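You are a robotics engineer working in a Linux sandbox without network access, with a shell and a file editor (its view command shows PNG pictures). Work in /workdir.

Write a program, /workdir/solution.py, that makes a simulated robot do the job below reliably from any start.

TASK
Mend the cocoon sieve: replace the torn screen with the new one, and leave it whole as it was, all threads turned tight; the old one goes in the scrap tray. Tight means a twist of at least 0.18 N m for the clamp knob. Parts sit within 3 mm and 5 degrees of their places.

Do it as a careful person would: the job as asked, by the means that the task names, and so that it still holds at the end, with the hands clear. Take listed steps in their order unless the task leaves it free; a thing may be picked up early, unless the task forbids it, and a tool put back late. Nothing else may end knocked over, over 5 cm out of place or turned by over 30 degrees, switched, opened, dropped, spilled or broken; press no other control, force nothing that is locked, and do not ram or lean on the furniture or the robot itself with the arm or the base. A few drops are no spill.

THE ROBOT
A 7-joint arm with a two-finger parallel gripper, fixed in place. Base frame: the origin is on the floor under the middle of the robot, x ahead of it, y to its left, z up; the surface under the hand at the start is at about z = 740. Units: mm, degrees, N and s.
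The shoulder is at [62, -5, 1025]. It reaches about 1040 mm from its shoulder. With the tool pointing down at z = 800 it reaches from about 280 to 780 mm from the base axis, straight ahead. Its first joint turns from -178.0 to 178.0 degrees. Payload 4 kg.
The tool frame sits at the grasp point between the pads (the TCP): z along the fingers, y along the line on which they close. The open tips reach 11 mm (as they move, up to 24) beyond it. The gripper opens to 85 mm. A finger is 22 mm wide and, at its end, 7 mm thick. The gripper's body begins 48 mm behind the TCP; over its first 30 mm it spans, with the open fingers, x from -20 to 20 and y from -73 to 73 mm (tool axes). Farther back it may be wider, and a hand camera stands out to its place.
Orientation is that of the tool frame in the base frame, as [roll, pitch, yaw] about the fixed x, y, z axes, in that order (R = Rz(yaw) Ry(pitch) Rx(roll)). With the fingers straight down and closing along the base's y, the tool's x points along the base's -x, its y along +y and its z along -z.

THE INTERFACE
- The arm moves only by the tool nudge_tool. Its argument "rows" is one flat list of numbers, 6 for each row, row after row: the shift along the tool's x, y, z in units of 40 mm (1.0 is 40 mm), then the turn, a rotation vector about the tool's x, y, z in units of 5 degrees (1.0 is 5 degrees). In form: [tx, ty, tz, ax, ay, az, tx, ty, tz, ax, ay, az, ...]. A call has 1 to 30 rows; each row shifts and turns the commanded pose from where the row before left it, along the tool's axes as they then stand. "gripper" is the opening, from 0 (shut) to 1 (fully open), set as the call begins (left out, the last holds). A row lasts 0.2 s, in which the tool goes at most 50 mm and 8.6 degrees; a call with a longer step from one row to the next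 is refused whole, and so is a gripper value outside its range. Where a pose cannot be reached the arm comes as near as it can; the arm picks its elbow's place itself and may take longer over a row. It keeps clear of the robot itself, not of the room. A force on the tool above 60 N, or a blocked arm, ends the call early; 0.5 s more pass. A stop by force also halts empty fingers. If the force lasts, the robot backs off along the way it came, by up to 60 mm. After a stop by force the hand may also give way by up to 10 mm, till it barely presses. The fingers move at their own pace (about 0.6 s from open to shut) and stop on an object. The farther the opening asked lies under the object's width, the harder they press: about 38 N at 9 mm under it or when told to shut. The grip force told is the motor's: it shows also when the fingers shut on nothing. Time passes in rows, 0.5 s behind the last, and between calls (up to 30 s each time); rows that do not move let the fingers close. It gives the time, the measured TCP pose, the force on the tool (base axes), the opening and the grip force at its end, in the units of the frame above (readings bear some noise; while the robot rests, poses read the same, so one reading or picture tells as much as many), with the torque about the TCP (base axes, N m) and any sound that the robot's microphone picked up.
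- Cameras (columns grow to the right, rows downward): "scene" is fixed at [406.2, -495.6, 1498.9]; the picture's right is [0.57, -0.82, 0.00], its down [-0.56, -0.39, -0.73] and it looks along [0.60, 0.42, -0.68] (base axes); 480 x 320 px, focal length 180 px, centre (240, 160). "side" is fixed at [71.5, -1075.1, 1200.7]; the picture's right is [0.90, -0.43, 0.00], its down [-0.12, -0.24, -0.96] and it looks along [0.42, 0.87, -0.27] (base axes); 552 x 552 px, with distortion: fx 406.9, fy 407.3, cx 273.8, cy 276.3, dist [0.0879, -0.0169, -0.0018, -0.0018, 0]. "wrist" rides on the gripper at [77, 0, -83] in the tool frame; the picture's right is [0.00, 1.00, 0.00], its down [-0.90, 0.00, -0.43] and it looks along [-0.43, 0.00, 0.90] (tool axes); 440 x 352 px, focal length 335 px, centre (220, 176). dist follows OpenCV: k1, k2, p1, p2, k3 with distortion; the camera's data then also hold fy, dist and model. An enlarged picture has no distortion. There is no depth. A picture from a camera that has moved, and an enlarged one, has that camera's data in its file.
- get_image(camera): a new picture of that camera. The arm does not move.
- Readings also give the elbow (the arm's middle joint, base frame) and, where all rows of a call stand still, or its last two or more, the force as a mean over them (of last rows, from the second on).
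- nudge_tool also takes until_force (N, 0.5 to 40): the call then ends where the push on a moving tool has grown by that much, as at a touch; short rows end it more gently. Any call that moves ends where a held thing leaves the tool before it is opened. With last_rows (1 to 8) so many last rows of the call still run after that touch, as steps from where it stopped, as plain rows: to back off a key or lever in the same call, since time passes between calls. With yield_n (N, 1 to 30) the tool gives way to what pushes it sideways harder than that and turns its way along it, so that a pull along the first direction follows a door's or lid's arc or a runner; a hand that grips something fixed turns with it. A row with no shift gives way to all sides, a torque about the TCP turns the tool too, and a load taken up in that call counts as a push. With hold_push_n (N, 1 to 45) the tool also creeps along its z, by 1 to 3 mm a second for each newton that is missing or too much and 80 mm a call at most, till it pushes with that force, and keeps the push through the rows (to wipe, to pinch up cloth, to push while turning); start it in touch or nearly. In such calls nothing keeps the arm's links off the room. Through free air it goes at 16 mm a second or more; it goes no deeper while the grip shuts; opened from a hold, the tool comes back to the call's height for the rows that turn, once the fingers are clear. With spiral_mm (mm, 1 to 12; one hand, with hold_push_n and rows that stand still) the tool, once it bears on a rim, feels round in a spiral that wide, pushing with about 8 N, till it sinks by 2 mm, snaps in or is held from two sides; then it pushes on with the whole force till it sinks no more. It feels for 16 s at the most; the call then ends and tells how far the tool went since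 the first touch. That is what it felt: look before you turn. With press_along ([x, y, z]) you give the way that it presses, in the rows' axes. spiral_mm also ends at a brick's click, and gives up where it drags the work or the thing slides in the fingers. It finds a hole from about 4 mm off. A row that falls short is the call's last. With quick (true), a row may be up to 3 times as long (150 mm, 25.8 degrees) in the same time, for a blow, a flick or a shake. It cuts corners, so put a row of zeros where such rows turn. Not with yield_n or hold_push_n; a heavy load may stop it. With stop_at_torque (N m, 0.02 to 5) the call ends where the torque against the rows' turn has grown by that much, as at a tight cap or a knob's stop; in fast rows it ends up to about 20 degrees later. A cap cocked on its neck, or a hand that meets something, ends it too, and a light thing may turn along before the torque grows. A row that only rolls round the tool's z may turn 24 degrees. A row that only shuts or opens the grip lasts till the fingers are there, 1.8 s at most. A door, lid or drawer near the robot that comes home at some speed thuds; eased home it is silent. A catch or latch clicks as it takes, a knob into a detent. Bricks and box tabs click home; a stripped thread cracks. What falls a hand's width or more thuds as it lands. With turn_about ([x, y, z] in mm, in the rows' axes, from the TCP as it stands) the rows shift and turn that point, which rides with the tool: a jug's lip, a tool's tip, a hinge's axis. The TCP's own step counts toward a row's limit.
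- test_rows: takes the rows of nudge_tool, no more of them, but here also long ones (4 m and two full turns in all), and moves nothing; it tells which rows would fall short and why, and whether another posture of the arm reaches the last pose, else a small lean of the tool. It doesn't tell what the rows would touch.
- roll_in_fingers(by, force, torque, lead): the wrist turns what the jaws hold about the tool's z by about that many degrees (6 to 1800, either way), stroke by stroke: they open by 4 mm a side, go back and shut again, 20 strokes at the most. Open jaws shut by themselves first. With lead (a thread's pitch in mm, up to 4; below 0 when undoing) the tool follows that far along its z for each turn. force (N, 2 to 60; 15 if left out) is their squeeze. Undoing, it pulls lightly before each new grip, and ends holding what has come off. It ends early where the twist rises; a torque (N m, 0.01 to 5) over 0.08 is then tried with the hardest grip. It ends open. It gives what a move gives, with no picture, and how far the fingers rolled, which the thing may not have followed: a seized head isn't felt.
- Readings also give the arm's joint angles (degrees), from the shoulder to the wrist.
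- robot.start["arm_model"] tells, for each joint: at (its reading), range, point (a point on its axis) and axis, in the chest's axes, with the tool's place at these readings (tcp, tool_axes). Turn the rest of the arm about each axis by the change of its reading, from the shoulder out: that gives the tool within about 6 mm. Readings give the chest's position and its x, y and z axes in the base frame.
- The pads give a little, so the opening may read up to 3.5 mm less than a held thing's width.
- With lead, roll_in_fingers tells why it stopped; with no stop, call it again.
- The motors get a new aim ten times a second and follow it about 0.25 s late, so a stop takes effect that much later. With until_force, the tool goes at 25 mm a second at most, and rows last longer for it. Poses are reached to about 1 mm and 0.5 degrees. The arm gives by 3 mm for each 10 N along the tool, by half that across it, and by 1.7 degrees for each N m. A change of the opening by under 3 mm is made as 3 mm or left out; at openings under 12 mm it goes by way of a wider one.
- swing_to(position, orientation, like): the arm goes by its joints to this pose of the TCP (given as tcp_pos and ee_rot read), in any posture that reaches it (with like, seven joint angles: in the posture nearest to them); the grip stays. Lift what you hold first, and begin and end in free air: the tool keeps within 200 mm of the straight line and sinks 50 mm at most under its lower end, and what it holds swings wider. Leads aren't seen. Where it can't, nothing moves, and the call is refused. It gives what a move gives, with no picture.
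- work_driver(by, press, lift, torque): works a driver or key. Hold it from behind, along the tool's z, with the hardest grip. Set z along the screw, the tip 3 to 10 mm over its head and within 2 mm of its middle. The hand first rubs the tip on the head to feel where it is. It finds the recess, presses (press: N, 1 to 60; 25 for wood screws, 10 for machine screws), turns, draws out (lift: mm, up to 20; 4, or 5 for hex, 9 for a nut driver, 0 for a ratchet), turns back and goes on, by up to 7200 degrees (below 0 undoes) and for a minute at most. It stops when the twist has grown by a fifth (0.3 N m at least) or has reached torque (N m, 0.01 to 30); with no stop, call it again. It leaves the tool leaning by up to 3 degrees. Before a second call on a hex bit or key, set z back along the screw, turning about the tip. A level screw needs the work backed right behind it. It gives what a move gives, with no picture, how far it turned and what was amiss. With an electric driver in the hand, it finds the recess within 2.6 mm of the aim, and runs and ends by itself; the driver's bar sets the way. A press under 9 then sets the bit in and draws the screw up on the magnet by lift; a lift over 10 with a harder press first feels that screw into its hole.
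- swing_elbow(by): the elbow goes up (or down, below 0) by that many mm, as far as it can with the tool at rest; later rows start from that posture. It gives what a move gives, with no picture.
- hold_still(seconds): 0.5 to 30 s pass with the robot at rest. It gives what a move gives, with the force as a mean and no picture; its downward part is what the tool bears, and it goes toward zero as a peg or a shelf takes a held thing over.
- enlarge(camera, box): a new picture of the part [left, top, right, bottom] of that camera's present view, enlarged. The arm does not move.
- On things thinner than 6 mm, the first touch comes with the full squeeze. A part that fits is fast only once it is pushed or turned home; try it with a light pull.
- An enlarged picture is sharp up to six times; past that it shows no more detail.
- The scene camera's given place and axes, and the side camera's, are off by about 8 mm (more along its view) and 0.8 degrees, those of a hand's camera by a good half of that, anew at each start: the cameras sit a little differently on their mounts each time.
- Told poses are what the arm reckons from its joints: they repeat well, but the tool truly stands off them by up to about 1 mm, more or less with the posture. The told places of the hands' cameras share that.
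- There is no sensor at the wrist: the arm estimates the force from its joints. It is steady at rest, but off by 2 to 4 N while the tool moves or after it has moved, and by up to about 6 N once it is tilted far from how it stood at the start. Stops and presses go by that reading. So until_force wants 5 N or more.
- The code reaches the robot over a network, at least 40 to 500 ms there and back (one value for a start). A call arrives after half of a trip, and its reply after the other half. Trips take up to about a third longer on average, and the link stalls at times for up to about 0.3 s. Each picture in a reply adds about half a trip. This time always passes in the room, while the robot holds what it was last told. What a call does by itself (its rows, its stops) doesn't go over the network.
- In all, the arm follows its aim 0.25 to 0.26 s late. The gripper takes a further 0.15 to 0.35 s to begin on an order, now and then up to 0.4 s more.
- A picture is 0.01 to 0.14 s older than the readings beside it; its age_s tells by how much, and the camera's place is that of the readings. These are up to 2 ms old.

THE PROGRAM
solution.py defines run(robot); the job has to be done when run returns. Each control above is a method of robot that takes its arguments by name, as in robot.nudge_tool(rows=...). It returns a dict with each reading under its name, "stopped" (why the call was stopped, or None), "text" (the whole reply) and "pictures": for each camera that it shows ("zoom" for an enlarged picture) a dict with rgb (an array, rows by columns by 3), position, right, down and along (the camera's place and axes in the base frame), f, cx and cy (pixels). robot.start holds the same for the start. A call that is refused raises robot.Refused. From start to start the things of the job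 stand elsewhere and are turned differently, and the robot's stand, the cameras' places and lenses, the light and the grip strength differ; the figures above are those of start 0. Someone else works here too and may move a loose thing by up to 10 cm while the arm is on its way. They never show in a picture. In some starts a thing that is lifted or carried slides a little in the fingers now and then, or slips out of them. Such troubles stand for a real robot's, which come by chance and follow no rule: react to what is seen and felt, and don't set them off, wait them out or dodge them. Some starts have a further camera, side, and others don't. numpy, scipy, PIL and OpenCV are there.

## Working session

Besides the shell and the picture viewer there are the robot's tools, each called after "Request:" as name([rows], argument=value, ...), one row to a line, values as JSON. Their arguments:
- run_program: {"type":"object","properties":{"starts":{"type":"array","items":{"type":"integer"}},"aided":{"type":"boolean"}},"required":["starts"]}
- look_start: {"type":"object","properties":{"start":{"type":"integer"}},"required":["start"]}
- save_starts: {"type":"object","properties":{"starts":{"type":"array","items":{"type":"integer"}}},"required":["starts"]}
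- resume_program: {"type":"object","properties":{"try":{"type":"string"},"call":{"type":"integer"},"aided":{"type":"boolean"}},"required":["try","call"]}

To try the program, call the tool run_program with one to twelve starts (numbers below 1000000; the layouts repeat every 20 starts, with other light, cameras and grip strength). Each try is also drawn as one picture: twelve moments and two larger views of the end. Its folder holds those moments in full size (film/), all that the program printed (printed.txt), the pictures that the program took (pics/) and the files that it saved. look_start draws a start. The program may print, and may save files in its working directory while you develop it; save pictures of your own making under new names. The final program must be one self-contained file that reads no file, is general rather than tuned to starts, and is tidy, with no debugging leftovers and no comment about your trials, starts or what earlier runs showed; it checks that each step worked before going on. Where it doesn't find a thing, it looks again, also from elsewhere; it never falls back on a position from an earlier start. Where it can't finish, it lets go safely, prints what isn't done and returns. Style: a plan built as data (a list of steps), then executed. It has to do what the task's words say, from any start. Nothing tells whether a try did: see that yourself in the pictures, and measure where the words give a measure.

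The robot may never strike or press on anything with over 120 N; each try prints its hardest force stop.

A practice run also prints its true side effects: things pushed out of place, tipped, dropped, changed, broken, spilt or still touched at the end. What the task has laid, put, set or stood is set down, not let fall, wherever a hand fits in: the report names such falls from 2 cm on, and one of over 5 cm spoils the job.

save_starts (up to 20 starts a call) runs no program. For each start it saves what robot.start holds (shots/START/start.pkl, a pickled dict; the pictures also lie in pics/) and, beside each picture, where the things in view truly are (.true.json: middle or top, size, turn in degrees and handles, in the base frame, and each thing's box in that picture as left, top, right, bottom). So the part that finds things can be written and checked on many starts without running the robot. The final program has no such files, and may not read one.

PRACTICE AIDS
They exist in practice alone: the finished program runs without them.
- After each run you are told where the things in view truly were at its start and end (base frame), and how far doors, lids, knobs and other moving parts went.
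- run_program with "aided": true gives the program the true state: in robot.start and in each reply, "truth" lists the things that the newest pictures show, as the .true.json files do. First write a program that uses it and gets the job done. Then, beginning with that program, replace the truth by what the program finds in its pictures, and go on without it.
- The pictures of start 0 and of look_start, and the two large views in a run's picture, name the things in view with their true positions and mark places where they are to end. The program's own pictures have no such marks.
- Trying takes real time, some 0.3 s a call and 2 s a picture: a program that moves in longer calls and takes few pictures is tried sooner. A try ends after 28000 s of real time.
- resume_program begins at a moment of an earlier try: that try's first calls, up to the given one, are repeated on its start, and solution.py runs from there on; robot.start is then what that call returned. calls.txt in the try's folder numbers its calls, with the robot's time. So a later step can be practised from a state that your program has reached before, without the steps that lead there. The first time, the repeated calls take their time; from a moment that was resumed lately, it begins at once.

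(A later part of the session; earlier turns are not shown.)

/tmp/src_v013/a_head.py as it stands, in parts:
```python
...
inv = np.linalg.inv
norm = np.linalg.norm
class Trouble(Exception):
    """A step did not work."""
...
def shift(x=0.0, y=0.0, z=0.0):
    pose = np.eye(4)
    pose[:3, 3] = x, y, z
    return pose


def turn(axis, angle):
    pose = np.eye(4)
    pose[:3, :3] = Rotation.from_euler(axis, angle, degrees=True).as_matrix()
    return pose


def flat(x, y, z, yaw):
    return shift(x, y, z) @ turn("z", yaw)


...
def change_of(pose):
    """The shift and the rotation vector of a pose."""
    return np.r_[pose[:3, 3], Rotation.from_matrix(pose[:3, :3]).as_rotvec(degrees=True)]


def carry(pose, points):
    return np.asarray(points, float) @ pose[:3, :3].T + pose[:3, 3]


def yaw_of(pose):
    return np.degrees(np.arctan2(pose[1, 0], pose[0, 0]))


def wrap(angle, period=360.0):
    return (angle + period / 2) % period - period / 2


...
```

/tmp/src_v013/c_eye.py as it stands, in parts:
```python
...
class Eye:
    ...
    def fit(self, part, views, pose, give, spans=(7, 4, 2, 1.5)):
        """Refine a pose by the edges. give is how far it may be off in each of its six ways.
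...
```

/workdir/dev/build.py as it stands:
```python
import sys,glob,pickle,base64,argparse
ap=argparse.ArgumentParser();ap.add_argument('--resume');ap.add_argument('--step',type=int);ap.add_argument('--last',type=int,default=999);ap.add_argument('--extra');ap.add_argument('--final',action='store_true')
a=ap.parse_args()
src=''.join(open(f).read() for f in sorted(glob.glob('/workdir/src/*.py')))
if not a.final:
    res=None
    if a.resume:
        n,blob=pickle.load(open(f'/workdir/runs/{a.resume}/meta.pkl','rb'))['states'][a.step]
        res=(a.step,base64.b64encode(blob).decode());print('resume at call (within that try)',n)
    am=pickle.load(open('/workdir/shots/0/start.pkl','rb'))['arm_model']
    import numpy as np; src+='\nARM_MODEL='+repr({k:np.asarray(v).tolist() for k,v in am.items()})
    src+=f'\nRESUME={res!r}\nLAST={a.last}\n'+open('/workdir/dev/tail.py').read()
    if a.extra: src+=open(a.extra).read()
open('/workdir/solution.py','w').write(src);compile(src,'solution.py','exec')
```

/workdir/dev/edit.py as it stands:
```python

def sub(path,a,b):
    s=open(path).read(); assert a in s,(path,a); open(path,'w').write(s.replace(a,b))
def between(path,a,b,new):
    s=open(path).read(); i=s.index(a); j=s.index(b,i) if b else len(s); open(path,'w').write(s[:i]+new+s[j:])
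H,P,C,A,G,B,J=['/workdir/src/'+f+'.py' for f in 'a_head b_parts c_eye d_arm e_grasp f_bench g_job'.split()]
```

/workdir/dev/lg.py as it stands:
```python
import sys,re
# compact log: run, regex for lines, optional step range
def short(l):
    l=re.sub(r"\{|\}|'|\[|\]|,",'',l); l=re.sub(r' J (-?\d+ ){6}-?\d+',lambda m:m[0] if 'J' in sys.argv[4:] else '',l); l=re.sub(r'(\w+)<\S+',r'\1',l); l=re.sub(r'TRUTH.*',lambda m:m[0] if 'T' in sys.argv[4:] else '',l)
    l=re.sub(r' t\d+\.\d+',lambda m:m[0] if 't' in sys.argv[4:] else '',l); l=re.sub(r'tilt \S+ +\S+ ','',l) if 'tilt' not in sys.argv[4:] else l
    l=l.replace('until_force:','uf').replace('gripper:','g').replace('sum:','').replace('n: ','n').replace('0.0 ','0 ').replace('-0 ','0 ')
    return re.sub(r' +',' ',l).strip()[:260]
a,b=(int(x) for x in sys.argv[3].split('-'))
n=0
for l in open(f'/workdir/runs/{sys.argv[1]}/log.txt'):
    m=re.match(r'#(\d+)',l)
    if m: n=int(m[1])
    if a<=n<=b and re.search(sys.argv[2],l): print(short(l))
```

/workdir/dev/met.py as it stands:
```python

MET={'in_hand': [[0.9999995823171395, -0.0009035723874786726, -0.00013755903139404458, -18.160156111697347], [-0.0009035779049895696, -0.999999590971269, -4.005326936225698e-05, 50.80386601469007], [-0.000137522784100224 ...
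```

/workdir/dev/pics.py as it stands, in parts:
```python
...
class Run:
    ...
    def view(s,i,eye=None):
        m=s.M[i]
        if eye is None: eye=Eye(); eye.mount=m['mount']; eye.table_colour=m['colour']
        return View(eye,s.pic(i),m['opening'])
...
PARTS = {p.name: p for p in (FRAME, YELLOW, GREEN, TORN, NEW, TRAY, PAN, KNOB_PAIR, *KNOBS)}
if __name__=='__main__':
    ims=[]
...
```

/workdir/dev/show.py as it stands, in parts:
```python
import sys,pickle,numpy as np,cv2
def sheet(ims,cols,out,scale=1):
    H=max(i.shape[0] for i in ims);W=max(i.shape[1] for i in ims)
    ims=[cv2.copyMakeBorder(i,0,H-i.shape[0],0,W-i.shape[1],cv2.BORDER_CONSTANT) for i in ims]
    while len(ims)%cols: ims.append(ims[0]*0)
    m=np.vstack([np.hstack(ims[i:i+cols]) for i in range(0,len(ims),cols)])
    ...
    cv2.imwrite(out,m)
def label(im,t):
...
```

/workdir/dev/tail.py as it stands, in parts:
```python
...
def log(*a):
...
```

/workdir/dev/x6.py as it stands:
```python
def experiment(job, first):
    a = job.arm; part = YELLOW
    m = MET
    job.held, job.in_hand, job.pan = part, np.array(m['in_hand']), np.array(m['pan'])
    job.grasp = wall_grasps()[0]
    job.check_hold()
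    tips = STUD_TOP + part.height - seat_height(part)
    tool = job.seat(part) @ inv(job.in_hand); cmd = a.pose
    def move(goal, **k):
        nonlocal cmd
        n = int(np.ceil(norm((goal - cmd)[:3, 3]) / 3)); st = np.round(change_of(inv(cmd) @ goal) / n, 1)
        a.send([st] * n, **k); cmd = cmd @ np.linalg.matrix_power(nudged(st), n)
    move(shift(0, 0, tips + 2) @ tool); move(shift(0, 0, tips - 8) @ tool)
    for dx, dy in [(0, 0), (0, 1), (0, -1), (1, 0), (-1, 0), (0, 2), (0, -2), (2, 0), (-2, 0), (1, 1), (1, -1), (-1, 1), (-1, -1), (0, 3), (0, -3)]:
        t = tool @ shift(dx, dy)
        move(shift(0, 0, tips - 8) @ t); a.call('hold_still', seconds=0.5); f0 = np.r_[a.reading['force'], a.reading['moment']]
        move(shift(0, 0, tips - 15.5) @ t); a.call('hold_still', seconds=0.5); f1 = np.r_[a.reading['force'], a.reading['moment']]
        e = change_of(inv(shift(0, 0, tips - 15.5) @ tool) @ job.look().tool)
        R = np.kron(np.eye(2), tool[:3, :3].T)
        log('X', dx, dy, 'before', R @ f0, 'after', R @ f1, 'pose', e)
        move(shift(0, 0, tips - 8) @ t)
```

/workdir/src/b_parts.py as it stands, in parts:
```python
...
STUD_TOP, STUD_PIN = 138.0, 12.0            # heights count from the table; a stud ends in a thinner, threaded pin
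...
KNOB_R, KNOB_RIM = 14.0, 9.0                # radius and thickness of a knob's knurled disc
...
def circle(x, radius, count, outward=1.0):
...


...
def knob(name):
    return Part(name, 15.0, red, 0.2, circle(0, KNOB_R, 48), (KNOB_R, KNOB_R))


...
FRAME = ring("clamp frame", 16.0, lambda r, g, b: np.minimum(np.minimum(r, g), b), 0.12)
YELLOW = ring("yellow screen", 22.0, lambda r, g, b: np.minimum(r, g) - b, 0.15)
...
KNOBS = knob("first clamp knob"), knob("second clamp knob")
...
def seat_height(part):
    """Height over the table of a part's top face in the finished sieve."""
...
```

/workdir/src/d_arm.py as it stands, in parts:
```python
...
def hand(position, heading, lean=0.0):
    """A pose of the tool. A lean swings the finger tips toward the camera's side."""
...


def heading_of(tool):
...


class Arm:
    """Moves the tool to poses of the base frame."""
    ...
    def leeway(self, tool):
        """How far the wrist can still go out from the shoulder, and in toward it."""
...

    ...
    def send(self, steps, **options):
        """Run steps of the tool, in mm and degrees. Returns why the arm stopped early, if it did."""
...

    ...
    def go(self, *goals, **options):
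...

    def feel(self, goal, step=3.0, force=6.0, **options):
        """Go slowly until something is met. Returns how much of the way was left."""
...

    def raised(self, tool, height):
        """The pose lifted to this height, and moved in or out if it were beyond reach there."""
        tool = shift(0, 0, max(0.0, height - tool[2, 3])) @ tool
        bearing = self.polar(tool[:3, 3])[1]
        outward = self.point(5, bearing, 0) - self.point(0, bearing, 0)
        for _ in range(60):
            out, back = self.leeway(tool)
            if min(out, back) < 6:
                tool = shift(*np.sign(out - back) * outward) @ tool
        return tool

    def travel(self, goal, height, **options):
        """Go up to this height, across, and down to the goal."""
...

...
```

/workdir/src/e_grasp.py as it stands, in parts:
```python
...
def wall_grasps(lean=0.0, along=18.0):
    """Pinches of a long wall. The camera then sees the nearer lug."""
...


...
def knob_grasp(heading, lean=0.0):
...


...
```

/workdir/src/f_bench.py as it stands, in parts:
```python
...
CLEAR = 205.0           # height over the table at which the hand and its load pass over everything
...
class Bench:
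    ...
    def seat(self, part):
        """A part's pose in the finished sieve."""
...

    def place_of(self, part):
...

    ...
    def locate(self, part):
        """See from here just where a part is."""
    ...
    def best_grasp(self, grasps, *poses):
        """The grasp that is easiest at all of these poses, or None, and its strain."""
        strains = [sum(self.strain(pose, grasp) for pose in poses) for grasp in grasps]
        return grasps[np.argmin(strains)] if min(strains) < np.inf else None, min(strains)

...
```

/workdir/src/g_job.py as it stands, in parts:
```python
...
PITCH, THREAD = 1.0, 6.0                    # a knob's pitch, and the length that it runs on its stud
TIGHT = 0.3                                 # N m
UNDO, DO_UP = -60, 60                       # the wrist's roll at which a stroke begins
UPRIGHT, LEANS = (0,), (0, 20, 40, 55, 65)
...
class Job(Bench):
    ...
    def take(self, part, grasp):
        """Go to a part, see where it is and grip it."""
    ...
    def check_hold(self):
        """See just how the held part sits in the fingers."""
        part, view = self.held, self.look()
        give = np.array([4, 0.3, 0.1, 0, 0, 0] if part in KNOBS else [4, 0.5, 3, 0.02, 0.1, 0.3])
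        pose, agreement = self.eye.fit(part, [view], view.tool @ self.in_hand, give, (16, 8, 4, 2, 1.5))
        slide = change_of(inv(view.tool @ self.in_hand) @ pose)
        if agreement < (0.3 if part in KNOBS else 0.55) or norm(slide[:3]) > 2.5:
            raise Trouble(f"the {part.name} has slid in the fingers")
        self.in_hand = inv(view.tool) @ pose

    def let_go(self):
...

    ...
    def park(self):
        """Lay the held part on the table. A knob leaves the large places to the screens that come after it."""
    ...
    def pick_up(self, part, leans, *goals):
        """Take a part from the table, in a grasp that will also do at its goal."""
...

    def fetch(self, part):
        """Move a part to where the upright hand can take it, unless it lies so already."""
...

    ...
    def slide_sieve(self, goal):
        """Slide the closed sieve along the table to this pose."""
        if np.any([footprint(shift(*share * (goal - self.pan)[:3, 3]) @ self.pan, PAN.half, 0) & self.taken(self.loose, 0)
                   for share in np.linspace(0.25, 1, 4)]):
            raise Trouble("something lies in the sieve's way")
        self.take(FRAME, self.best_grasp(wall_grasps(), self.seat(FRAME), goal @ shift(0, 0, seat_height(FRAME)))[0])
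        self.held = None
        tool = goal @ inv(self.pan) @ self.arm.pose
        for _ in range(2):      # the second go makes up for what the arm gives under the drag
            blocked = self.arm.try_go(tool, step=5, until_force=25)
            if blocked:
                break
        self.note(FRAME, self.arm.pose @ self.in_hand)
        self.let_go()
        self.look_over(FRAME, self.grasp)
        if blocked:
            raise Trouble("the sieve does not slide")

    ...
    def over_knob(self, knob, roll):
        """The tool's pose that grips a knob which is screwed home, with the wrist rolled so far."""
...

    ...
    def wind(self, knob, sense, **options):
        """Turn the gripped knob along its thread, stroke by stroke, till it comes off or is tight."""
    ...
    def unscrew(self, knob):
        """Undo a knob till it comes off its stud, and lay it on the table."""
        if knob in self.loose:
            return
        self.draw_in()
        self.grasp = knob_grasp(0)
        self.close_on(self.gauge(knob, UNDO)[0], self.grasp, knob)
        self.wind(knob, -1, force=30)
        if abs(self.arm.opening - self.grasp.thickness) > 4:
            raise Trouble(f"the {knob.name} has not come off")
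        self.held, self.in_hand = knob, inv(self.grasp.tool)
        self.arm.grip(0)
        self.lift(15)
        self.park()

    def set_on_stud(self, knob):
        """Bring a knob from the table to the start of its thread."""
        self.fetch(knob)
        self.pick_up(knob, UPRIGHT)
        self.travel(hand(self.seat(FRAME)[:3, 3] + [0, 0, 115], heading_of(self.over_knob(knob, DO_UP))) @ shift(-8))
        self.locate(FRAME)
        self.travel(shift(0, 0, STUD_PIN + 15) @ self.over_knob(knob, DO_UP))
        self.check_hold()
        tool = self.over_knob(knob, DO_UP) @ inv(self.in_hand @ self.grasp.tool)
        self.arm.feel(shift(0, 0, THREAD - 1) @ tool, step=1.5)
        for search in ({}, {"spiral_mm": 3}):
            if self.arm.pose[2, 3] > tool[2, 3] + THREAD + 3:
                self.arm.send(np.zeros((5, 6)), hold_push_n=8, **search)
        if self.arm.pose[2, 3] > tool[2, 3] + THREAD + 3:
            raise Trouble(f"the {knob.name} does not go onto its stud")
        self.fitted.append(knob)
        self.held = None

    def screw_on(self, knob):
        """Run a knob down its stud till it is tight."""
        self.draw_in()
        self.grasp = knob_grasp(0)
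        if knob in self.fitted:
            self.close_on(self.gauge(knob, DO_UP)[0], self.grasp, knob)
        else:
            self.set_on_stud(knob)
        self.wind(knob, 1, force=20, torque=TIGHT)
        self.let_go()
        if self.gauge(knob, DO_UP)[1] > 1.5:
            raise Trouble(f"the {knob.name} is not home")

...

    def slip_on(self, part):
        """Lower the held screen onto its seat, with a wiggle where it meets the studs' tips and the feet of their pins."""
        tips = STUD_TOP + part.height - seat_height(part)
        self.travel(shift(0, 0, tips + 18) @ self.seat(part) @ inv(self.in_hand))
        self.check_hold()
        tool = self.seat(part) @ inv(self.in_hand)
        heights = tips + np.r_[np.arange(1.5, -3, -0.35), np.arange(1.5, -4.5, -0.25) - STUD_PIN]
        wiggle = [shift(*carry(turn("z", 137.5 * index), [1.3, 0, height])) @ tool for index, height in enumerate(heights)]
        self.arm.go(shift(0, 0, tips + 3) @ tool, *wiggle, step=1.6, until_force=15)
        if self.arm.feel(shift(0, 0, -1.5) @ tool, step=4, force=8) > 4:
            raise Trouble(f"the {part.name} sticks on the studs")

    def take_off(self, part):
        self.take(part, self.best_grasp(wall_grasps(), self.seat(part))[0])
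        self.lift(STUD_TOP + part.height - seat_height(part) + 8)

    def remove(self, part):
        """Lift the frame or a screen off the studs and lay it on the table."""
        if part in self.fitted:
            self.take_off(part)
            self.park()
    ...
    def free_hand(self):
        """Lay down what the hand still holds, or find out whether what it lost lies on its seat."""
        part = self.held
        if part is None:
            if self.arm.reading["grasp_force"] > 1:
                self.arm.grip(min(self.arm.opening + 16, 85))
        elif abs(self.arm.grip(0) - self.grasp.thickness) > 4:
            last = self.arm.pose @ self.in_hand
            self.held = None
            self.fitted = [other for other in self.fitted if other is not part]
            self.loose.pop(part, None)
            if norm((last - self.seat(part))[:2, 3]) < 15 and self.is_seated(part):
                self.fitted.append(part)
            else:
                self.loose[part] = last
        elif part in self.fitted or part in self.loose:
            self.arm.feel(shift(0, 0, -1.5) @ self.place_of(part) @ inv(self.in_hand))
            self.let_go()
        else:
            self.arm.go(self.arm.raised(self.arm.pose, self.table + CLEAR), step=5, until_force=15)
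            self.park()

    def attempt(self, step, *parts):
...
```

View /workdir/v.png

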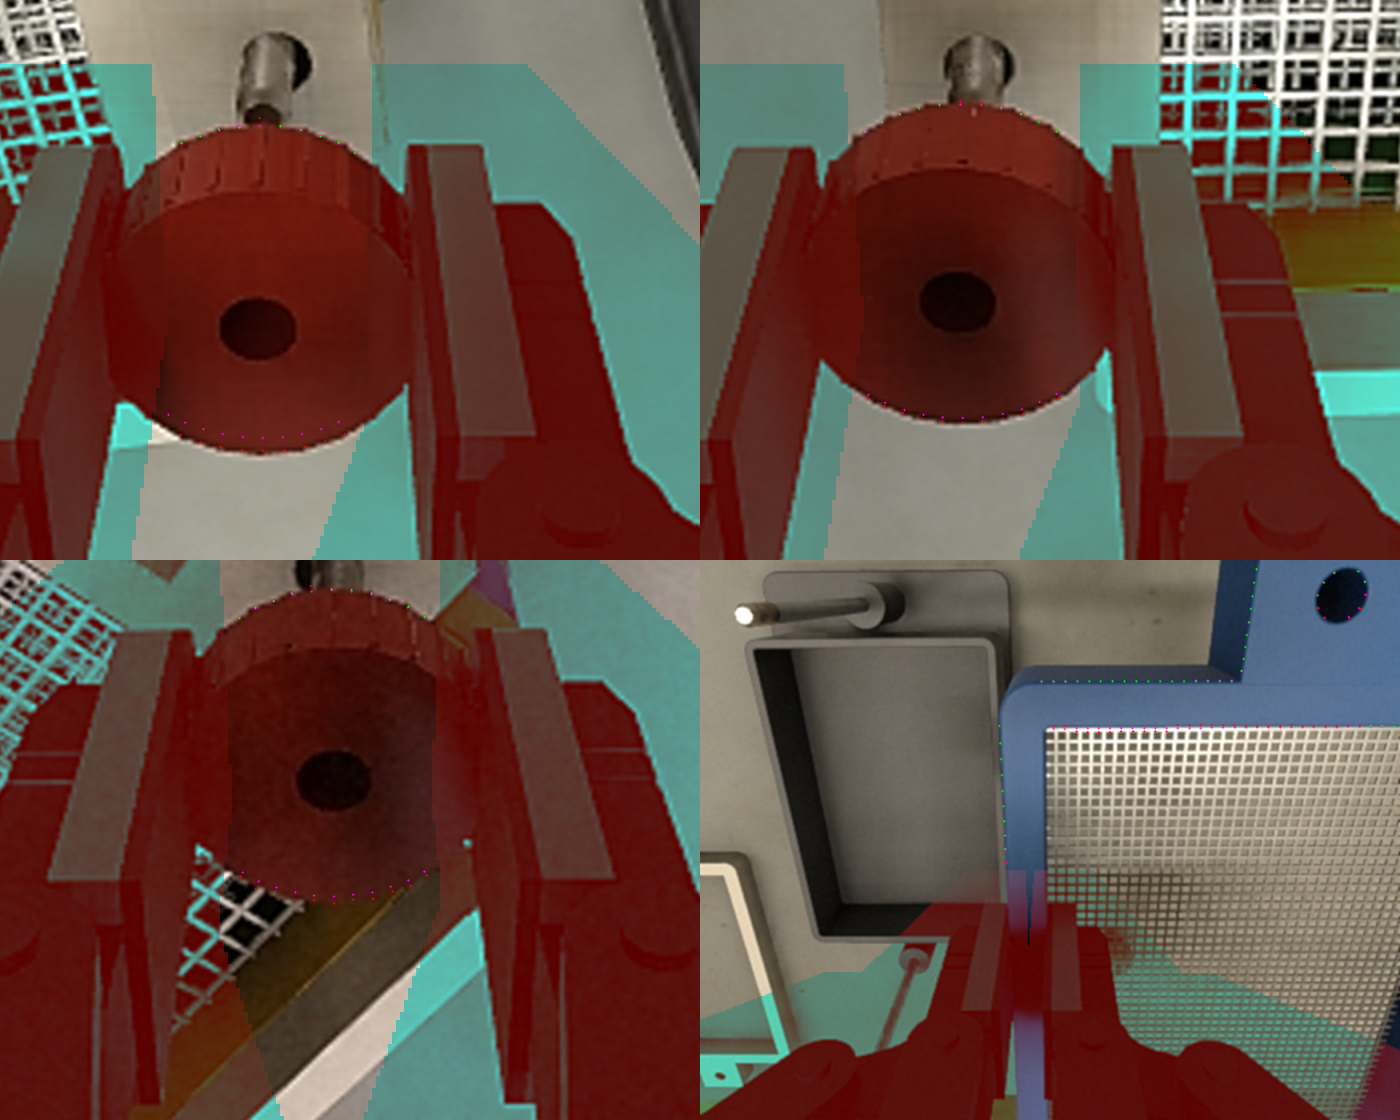

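```bash
cd /workdir && cat > /tmp/t2.py <<'E'
import sys; sys.argv=sys.argv[:1]
exec(open('/workdir/dev/pics.py').read().replace("__name__=='__main__'","False"))
import os
for run in sorted(os.listdir('runs')):
    if run[:3] not in ('017','019'): continue
    R=Run(run)
    for i,m in enumerate(R.M):
        if 'check_hold' not in m['tag']: continue
        part=PARTS[m['held']]; v=R.view(i); ih=m['in_hand'].copy()
        if part not in KNOBS: continue
        ih[:3,:3]=inv(knob_grasp(0).tool)[:3,:3]
        out=[]
        for give in ([4,.3,.1,0,0,0],[4,.3,1,0,0,0],[4,.3,3,0,0,0]):
            p,q=v.eye.fit(part,[v],v.tool@ih,np.array(give),(16,8,4,2,1.5)); out.append((change_of(inv(v.tool@ih)@p),q))
        t=min([t for t in m['truth'] if 'knob' in t['name']],key=lambda t:norm(np.array(t['centre'])-p[:3,3]))
        print(run,i,*[f'{o[0][:3]} q{o[1]:.2f}' for o in out],'truth',carry(inv(v.tool@ih),np.array(t['centre'])+[0,0,7.5]),m['opening'])
E
python3 /tmp/t2.py
```

```text
017_start61 68 [-0.16 -0.06  0.07] q0.95 [ 0.61 -0.05  1.05] q1.00 [ 0.69 -0.05  1.16] q1.00 truth [0.21 0.33 0.06] 27.3
017_start61 73 [ 0.14 -0.04  0.03] q1.00 [ 0.43 -0.04  0.42] q1.00 [ 0.47 -0.04  0.46] q1.00 truth [ 0.52  0.67 -0.27] 28.1
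017_start62 55 [ 0.71 -0.14  0.04] q0.86 [ 1.33 -0.2   0.88] q1.00 [ 1.48 -0.2   1.07] q1.00 truth [ 1.13  0.05 -0.27] 26.7
017_start62 60 [ 0.03 -0.16 -0.  ] q0.89 [-0.01 -0.16 -0.05] q0.89 [-0.01 -0.16 -0.05] q0.89 truth [ 0.56  0.63 -0.45] 27.3
017_start67 66 [0.11 0.02 0.06] q1.00 [0.63 0.02 0.79] q1.00 [0.69 0.01 0.87] q1.00 truth [0.66 0.13 0.57] 27.3
017_start67 71 [-0.52  0.    0.07] q1.00 [ 0.12 -0.02  0.95] q1.00 [ 0.19 -0.02  1.04] q1.00 truth [-0.26  0.1   0.23] 28.1
017_start73 66 [0.07 0.03 0.05] q0.54 [1.53 0.   2.61] q0.95 [1.93 0.07 3.21] q0.92 truth [ 0.45 -0.72  0.08] 27.5
017_start73 78 [-0.11 -0.01  0.05] q0.45 [ 1.08 -0.04  2.1 ] q0.83 [ 1.28 -0.02  2.38] q0.90 truth [ 0.01 -0.24  0.79] 27.9
017_start73 90 [ 1.05 -0.06  0.05] q0.55 [ 2.23 -0.08  2.1 ] q0.95 [ 2.49 -0.05  2.49] q0.95 truth [ 2.12 -0.28  0.17] 27.3
017_start73 102 [-0.12 -0.03  0.05] q0.54 [ 1.08 -0.05  2.12] q0.83 [ 1.36 -0.03  2.58] q0.83 truth [ 0.82  0.52 -0.07] 27.9
019_start64 67 [-1.62  0.2   0.03] q0.44 [ 1.18 -0.06  4.46] q0.94 [ 1.53 -0.12  4.89] q0.94 truth [ 0.56 -0.69  2.53] 26.7
019_start64 79 [ 0.28 -0.09  0.08] q0.95 [ 1.15 -0.1   1.1 ] q0.95 [ 1.24 -0.1   1.21] q0.95 truth [ 1.12 -0.76 -0.13] 27.9
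019_start64 84 [0.12 0.13 0.06] q0.57 [ 1.2  -0.03  1.66] q1.00 [ 1.32 -0.04  1.8 ] q1.00 truth [ 1.03 -0.65  0.42] 27.9
019_start68 95 [0.49 0.06 0.03] q0.95 [0.75 0.04 0.36] q0.95 [0.78 0.04 0.4 ] q0.95 truth [ 1.38 -0.04  0.8 ] 28.1
019_start68 100 [0.56 0.03 0.04] q0.89 [0.97 0.01 0.54] q0.95 [1.04 0.   0.61] q1.00 truth [ 0.84 -0.44  0.77] 27.2
019_start73 67 [ 0.35 -0.12  0.06] q0.55 [ 1.53 -0.2   2.1 ] q0.95 [ 1.7  -0.19  2.35] q0.95 truth [ 0.5  -0.09 -0.33] 27.5
019_start73 72 [ 0.39 -0.24  0.06] q0.85 [ 1.32 -0.19  1.56] q0.87 [ 1.45 -0.19  1.74] q0.88 truth [0.69 0.1  0.15] 27.5
019_start75 67 [ 0.72 -0.06  0.06] q0.95 [ 1.5  -0.06  1.15] q0.95 [ 1.57 -0.06  1.25] q1.00 truth [-0.18 -0.14 -0.16] 27.3
019_start75 72 [-0.03 -0.07  0.06] q0.83 [ 0.88 -0.13  1.19] q0.94 [ 1.   -0.14  1.34] q0.94 truth [-0.11 -0.54  0.5 ] 26.9
019_start79 95 [ 0.09 -0.    0.06] q0.91 [ 1.06 -0.    1.28] q0.85 [ 1.17 -0.01  1.42] q0.85 truth [ 0.96  0.94 -0.47] 27.2
019_start79 100 [-0.13  0.14  0.07] q0.77 [0.95 0.02 1.6 ] q1.00 [1.13 0.02 1.82] q1.00 truth [0.09 0.14 0.06] 28.0
```

```bash
cd /workdir && sed -i 's/for give in (\[4,.3,.1,0,0,0\],\[4,.3,1,0,0,0\],\[4,.3,3,0,0,0\]):/part.edges[:,:2]=part.edges[:,2:]*14.2\n        for give in ([4,.3,.1,0,0,0],[4,.3,.5,0,0,0],[4,.3,1,0,0,0]):/' /tmp/t2.py && python3 /tmp/t2.py
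```

```text
017_start61 68 [-0.19 -0.08  0.01] q1.00 [-0.15 -0.08  0.06] q1.00 [-0.13 -0.08  0.08] q1.00 truth [0.21 0.33 0.06] 27.3
017_start61 73 [ 0.1  -0.05 -0.05] q0.89 [-0.21 -0.05 -0.45] q1.00 [-0.33 -0.06 -0.6 ] q1.00 truth [ 0.52  0.67 -0.27] 28.1
017_start62 55 [ 0.62 -0.2  -0.  ] q1.00 [ 0.58 -0.18 -0.04] q1.00 [ 0.56 -0.18 -0.08] q1.00 truth [ 1.13  0.05 -0.27] 26.7
017_start62 60 [ 0.11 -0.17 -0.04] q0.94 [-0.53 -0.15 -0.74] q0.89 [-0.82 -0.14 -1.08] q0.89 truth [ 0.56  0.63 -0.45] 27.3
017_start67 66 [ 0.01  0.02 -0.02] q1.00 [-0.08  0.02 -0.16] q1.00 [-0.13  0.02 -0.22] q1.00 truth [0.66 0.13 0.57] 27.3
017_start67 71 [-0.59 -0.02 -0.01] q1.00 [-0.65 -0.02 -0.08] q1.00 [-0.67 -0.01 -0.1 ] q1.00 truth [-0.26  0.1   0.23] 28.1
017_start73 66 [-0.19  0.01  0.06] q0.82 [ 0.39 -0.02  1.01] q0.95 [0.85 0.04 1.74] q0.95 truth [ 0.45 -0.72  0.08] 27.5
017_start73 78 [-0.36 -0.05  0.06] q0.75 [ 0.12 -0.04  0.77] q0.81 [ 0.34 -0.02  1.09] q0.83 truth [ 0.01 -0.24  0.79] 27.9
017_start73 90 [ 0.8  -0.09  0.06] q0.91 [ 1.24 -0.08  0.72] q0.95 [ 1.5  -0.07  1.1 ] q0.95 truth [ 2.12 -0.28  0.17] 27.3
017_start73 102 [-0.36 -0.06  0.06] q0.81 [ 0.07 -0.04  0.73] q0.83 [ 0.33 -0.05  1.14] q0.83 truth [ 0.82  0.52 -0.07] 27.9
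019_start64 67 [-1.84  0.21  0.03] q0.44 [-1.21  0.18  1.04] q0.44 [ 0.41 -0.02  3.56] q0.94 truth [ 0.56 -0.69  2.53] 26.7
019_start64 79 [ 0.25 -0.04  0.01] q0.95 [ 0.32 -0.04  0.09] q0.95 [ 0.35 -0.04  0.13] q0.95 truth [ 1.12 -0.76 -0.13] 27.9
019_start64 84 [-0.1   0.08  0.06] q1.00 [0.28 0.03 0.52] q1.00 [0.41 0.01 0.68] q1.00 truth [ 1.03 -0.65  0.42] 27.9
019_start68 95 [ 0.46  0.02 -0.04] q0.95 [ 0.09  0.05 -0.49] q0.95 [-0.06  0.07 -0.67] q0.95 truth [ 1.38 -0.04  0.8 ] 28.1
019_start68 100 [ 0.56 -0.01 -0.03] q1.00 [ 0.28  0.02 -0.35] q1.00 [ 0.16  0.03 -0.49] q1.00 truth [ 0.84 -0.44  0.77] 27.2
019_start73 67 [ 0.12 -0.14  0.06] q0.89 [ 0.56 -0.18  0.74] q0.95 [ 0.77 -0.18  1.06] q0.95 truth [ 0.5  -0.09 -0.33] 27.5
019_start73 72 [ 0.2  -0.17  0.04] q0.87 [ 0.45 -0.18  0.38] q0.87 [ 0.56 -0.17  0.52] q0.88 truth [0.69 0.1  0.15] 27.5
019_start75 67 [ 0.61 -0.05  0.01] q0.95 [ 0.64 -0.05  0.05] q1.00 [ 0.65 -0.05  0.06] q1.00 truth [-0.18 -0.14 -0.16] 27.3
019_start75 72 [-0.05 -0.12  0.01] q0.94 [ 0.03 -0.12  0.1 ] q0.94 [ 0.08 -0.13  0.15] q0.94 truth [-0.11 -0.54  0.5 ] 26.9
019_start79 95 [-0.01  0.    0.03] q0.85 [0.17 0.   0.24] q0.85 [0.22 0.   0.31] q0.85 truth [ 0.96  0.94 -0.47] 27.2
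019_start79 100 [-0.34  0.04  0.05] q1.00 [-0.01  0.03  0.47] q1.00 [0.13 0.03 0.63] q1.00 truth [0.09 0.14 0.06] 28.0
```

```bash
cd /workdir && cat dev/jam.py; python3 dev/lg.py 019_start68 'slip_on|err' 208-212;python3 dev/lg.py 019_start68 'slip_on|err' 249-253; python3 dev/lg.py 019_start62 'slip_on|err' 330-334
```

```text
import glob,re,sys
seat={'new':66,'green':88,'yellow':110,'clamp':126};H={'new':22,'green':22,'yellow':22,'clamp':16}
for run in sorted(glob.glob(f'/workdir/runs/{sys.argv[1]}*')):
    L=open(run+'/log.txt').read().split('\n'); out=[]
    for i,l in enumerate(L):
        m=re.search(r'fit (\w+) (screen|frame)',l)
        if m: name=m[1]
        if 'slip_on<' in l and "'until_force': 8" in l:
            e=re.search(r'err \[ *(\S+) +(\S+) +([-\d.]+)',L[i+1]); tips=138+H[name]-seat[name]
            F=re.search(r'F \[(.*?)\]',L[i-2])[1].replace(' ','')
            out.append(f"{name[0]}:ok" if float(e[3])<4 else f"{name[0]}:JAM#{L[i].split()[0][1:]}@{tips-float(e[3])+1.5:.0f}(F{F})")
    print(run[-11:],' '.join(out))
#208 pic47 look
#209 slip_on uf 15 n30 -1.5 0.2 20.3 -0.1 0 0.1 522.7 -5.7 908.3 -179.7 -0.1 -13.3 F 3.1 1.1 -1.2 M -0.21 0.21 0.37 w 8.0
#210 slip_on uf 15 n30 0.1 -0.2 11.1 0 0 0 522.6 -5.7 897.3 -179.7 -0.1 -13.3 F 2.2 0.6 0 M -0.22 -0.1 0.33 w 8.0
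#211 slip_on uf 15 n28 1.5 1.7 3.5 0 0 0 522.8 -6.2 895.7 -179.8 -0.5 -13.0 F 0.6 3.3 4.6 M -0.43 -0.15 0.4 w 8.0
err 0.42 0.61 1.53 0.07 -0.57 -0.01
#212 slip_on uf 8 n10 -0.7 -0.5 36.8 -0.2 -0.5 0 523.0 -5.9 885.8 180 0 -12.9 F 2.5 3.8 -0.8 M -0.3 0.16 0.37 w 8.0 STOP stopped in row 6: the force on the tool changed by as much as was asked; the commanded pos
err 0.62 -0.39 26.88 -0.01 -0.04 0.09
#249 pic60 look
#250 slip_on uf 15 n30 -0.9 -0.6 19.9 -0.1 0.2 0.5 521.4 -5.4 908.1 -179.9 -0.4 -13.2 F 4.0 0.1 -0.2 M -0.23 0.03 0.37 w 8.0
#251 slip_on uf 15 n30 0 -0.3 11.1 0 0 0 521.4 -5.2 896.9 -179.9 -0.3 -13.2 F 4.3 0.6 -0.6 M -0.22 0.1 0.39 w 8.0
#252 slip_on uf 15 n28 1.5 1.8 3.5 0 0 0 521.0 -5.6 894.7 180 -0.7 -13.0 F 2.1 2.4 2.3 M -0.25 -0.08 0.5 w 8.0
err 0.06 0.68 1.22 -0.17 -0.73 -0.
#253 slip_on uf 8 n10 -0.4 -0.6 36.5 0 -0.8 0 521.7 -5.4 886.2 179.9 -0.3 -13.0 F 2.2 3.2 0.4 M -0.24 0.04 0.45 w 8.0 STOP stopped in row 5: the force on the tool changed by as much as was asked; the commanded pos
err 0.76 -0.42 27.97 -0.18 -0.32 -0.
#330 pic86 look
#331 slip_on uf 15 n30 -0.2 -0.8 19.8 -0.1 0.3 -0.3 546.9 -221.9 909.6 180 -0.2 16.0 F 0.1 -0.1 -1.1 M 0.38 0 -0.01 w 8.1
#332 slip_on uf 15 n30 0.2 -0.2 11.1 0 0 0 546.5 -221.8 898.9 180 -0.1 16.1 F 0.7 -0.2 -1.2 M -0.01 0.04 0.09 w 8.1
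#333 slip_on uf 15 n28 0.5 2.3 3.5 0 0 0 547.4 -222.1 895.8 179.9 0.5 15.8 F -0.2 3.3 3.4 M -0.03 0.31 -0.24 w 8.1
err 0.11 2.09 0.76 -0.23 0.43 0.21
#334 slip_on uf 8 n10 -0.1 0.7 36.0 0.1 0.5 0.2 547.9 -221.7 886.5 180 0.8 15.8 F -0.3 2.8 2.8 M -0.04 0.21 -0.11 w 8.1 STOP stopped in row 5: the force on the tool changed by as much as was asked; the commanded pos
err 0.61 1.19 26.71 -0.22 0.75 0.21
```

```bash
cd /workdir && cp -r src /tmp/src_019 && cat > /tmp/e.py <<'E'
exec(open('/workdir/dev/edit.py').read())
sub(P,'circle(0, KNOB_R, 48), (KNOB_R, KNOB_R))','circle(0, KNOB_R + 0.2, 48), (KNOB_R, KNOB_R))      # the knurl stands out a little')
sub(A,'''    def raised(self''','''    def feel_play(self, reach=3.0):
        """Nudge the tool to each side in turn. Returns the middle of the room that it had, and that room's width."""
        start, ends = self.pose, []
        for step in ((reach, 0), (-2 * reach, 0), (reach, reach), (0, -2 * reach), (0, reach)):
            self.send([np.r_[step, 0, 0, 0, 0], np.zeros(6)])
            ends.append(carry(inv(start), self.pose[:3, 3])[:2])
        return carry(start, [*(np.max(ends, 0) + np.min(ends, 0)) / 2, 0]), np.ptp(ends, axis=0).max()

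    def raised(self''')
sub(B,'if min(strains) < np.inf else None, min(strains)','if least < np.inf else None, least')
sub(B,'''        return grasps[np.argmin(strains)]''','''        least = min(strains, default=np.inf)
        return grasps[np.argmin(strains)]''')
between(J,'        give = np.array([4, 0.3, 0.1, 0, 0, 0]','            raise Trouble(f"the {part.name} has slid','''        give = np.array([4, 0.3, 0.5, 0, 0, 0] if part in KNOBS else [4, 0.5, 3, 0.02, 0.1, 0.3])
        pose, agreement = max((self.eye.fit(part, [view], view.tool @ self.in_hand, give, spans)
                               for spans in ((4, 2, 1.5), (16, 8, 4, 2, 1.5))), key=lambda fit: fit[1])
        if agreement < 0.5 or norm((pose - view.tool @ self.in_hand)[:3, 3]) > 2.5:
''')
sub(J,'''        self.take(FRAME, self.best_grasp(wall_grasps(), self.seat(FRAME), goal @ shift(0, 0, seat_height(FRAME)))[0])
''','''        move = goal @ inv(self.pan)
        grasps = [grasp for grasp in wall_grasps() if min(self.arm.leeway(move @ self.seat(FRAME) @ grasp.tool)) > 10]
        self.take(FRAME, self.best_grasp(grasps, self.seat(FRAME))[0])
''')
between(J,'    def set_on_stud(','    def screw_on(','''    def set_on_stud(self, knob):
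        """Bring a knob from the table to the start of its thread."""
        self.fetch(knob)
        self.pick_up(knob, UPRIGHT)
        self.in_hand = self.in_hand @ self.grasp.tool @ inv(knob_grasp(0).tool)
        self.grasp = knob_grasp(0)
        heading = heading_of(self.over_knob(knob, DO_UP))
        across = heading + wrap(yaw_of(self.pan) + 90 - heading, 180)      # so that both ends of the frame show
        self.travel(hand(self.seat(FRAME)[:3, 3] + [0, 0, 115], across))
        self.locate(FRAME)
        self.travel(shift(0, 0, STUD_PIN + 15) @ self.over_knob(knob, DO_UP))
        self.check_hold()
        start = shift(0, 0, THREAD) @ self.over_knob(knob, DO_UP) @ inv(self.in_hand @ self.grasp.tool)
        self.arm.feel(shift(0, 0, 2) @ start, step=1.5)
        for search in ({}, {"spiral_mm": 3}):
            if self.arm.pose[2, 3] > start[2, 3] + 4:
                self.arm.send(np.zeros((5, 6)), hold_push_n=8, **search)
                self.arm.send([[0, 0, -2, 0, 0, 0]] * 2, until_force=12)
        middle, play = self.arm.feel_play()
        if play > 4.5:
            raise Trouble(f"the {knob.name} does not go onto its stud")
        self.arm.feel(shift(*middle[:2] - start[:2, 3], -1) @ start, step=1.5)
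        self.fitted.append(knob)

''')
sub(J,'''        self.wind(knob, 1, force=20, torque=TIGHT)
        self.let_go()
''','''        self.held, self.in_hand = knob, inv(self.grasp.tool)
        self.wind(knob, 1, force=20, torque=TIGHT)
        if self.arm.opening < KNOB_R:
            raise Trouble(f"the {knob.name} has left the fingers")
        self.let_go()
''')
between(J,'    def slip_on(','    def take_off(','''    def slip_on(self, part):
        """Wiggle the held screen onto the studs' pins, centre it on them by feel, and lower it onto its seat."""
        tips = STUD_TOP + part.height - seat_height(part)
        self.travel(shift(0, 0, tips + 18) @ self.seat(part) @ inv(self.in_hand))
        self.check_hold()
        tool = self.seat(part) @ inv(self.in_hand)
        wiggle = [shift(*carry(turn("z", 137.5 * index), [1.3, 0, tips + height])) @ tool
                  for index, height in enumerate(np.arange(1.5, -3, -0.35))]
        self.arm.go(shift(0, 0, tips + 3) @ tool, *wiggle, step=1.6, until_force=15)
        for twist in (0, 0.3, -0.3, 0):
            tool = self.seat(part) @ turn("z", twist) @ inv(self.in_hand)
            self.arm.go(shift(0, 0, tips - 7) @ tool, step=3, until_force=12)
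            tool[:2, 3] = self.arm.feel_play()[0][:2]
            self.arm.go(shift(0, 0, tips - 8) @ tool)
            if not self.arm.feel(shift(0, 0, tips - STUD_PIN - 10) @ tool, step=1.5):
                break
        if self.arm.feel(shift(0, 0, -1.5) @ tool, step=4, force=8) > 4:
            raise Trouble(f"the {part.name} sticks on the studs")

''')
sub(J,'''            self.arm.feel(shift(0, 0, -1.5) @ self.place_of(part) @ inv(self.in_hand))
            self.let_go()
        else:
            self.arm.go(self.arm.raised(self.arm.pose, self.table + CLEAR), step=5, until_force=15)
            self.park()
''','''            over = (self.arm.pose @ self.in_hand - self.place_of(part))[2, 3]
            self.arm.feel(shift(0, 0, -over - 1.5) @ self.arm.pose)
            self.let_go()
        elif self.arm.feel(self.arm.raised(self.arm.pose, self.table + CLEAR), step=5, force=20):
            raise Trouble(f"the {part.name} does not lift")
        else:
            self.park()
''')
E
python3 /tmp/e.py && cat > dev/x7.py <<'E'

_fp = Arm.feel_play
def _fpl(self, *a):
    s = self.pose; r = _fp(self, *a); log('X play', carry(inv(s), r[0]), round(r[1], 2)); return r
Arm.feel_play = _fpl
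def experiment(job, first):
    a = job.arm; part = YELLOW
    m = MET
    job.held, job.in_hand, job.pan = part, np.array(m['in_hand']), np.array(m['pan'])
    job.grasp = wall_grasps()[0]
    pan = job.pan
    for dx, dy, dr in [(0, 0, 0), (0.8, 0, 0), (-0.8, 0, 0.2), (0, 1, 0), (0, 2, -0.2), (0, 2.6, 0), (1, 1, 0.3), (-1, 1, -0.3), (0, 1, 0.5), (0, 1, -0.5)]:
        job.pan = pan @ flat(dx, dy, 0, dr); log('X ====', dx, dy, dr)
        try: job.slip_on(part); log('X seated')
        except Trouble as t: log('X trouble', t)
        log('X lift', a.feel(a.raised(a.pose, 935), step=5, force=20))
E
cat dev/met.py dev/x7.py > /tmp/x.py; python3 dev/build.py --extra /tmp/x.py --resume 019_start62 --step 13
```

```text
resume at call (within that try) 193
```

Request:
resume_program(try="019_start62", call=204, aided=true)

```text
start 62: the program ran to its end; ended at 1204 s after 244 calls; force stops 0; side effects: sv coarse is still touched; picture: runs/021_start62/film.png
truly, at the start (base frame, mm): sieve pan middle [543.0, -275.0, 809.0], turned -164.0 degrees; new screen middle [745.0, -567.0, 751.0], turned -98.0 degrees; green screen middle [543.0, -275.0, 817.0], turned -164.0 degrees; yellow screen middle [543.0, -275.0, 839.0], turned -164.0 degrees; clamp frame middle [543.0, -275.0, 858.0], turned -164.0 degrees; clamp knob middle [632.0, -249.0, 873.0], turned -164.0 degrees; clamp knob middle [453.0, -300.0, 873.0], turned -164.0 degrees; torn screen middle [543.0, -275.0, 795.0], turned -164.0 degrees; scrap tray top [653.0, 71.0, 744.0], turned -108.0 degrees; scrap tray middle [653.0, 71.0, 757.0], turned -108.0 degrees
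truly, at the end (base frame, mm): sieve pan middle [543.0, -275.0, 809.0], turned -164.0 degrees; new screen middle [543.0, -276.0, 795.0], turned -164.0 degrees; green screen middle [543.0, -276.0, 817.0], turned -164.0 degrees; yellow screen middle [543.0, -275.0, 913.0], turned -165.0 degrees; clamp frame middle [414.0, -143.0, 748.0], turned -164.0 degrees; clamp knob middle [438.0, -444.0, 747.0], turned 98.0 degrees; torn screen middle [654.0, 69.0, 755.0], turned -107.0 degrees; scrap tray top [653.0, 71.0, 744.0], turned -108.0 degrees; scrap tray middle [653.0, 71.0, 757.0], turned -108.0 degrees; aerator leaflet middle [939.0, -15.0, 873.0], turned -90.0 degrees
```

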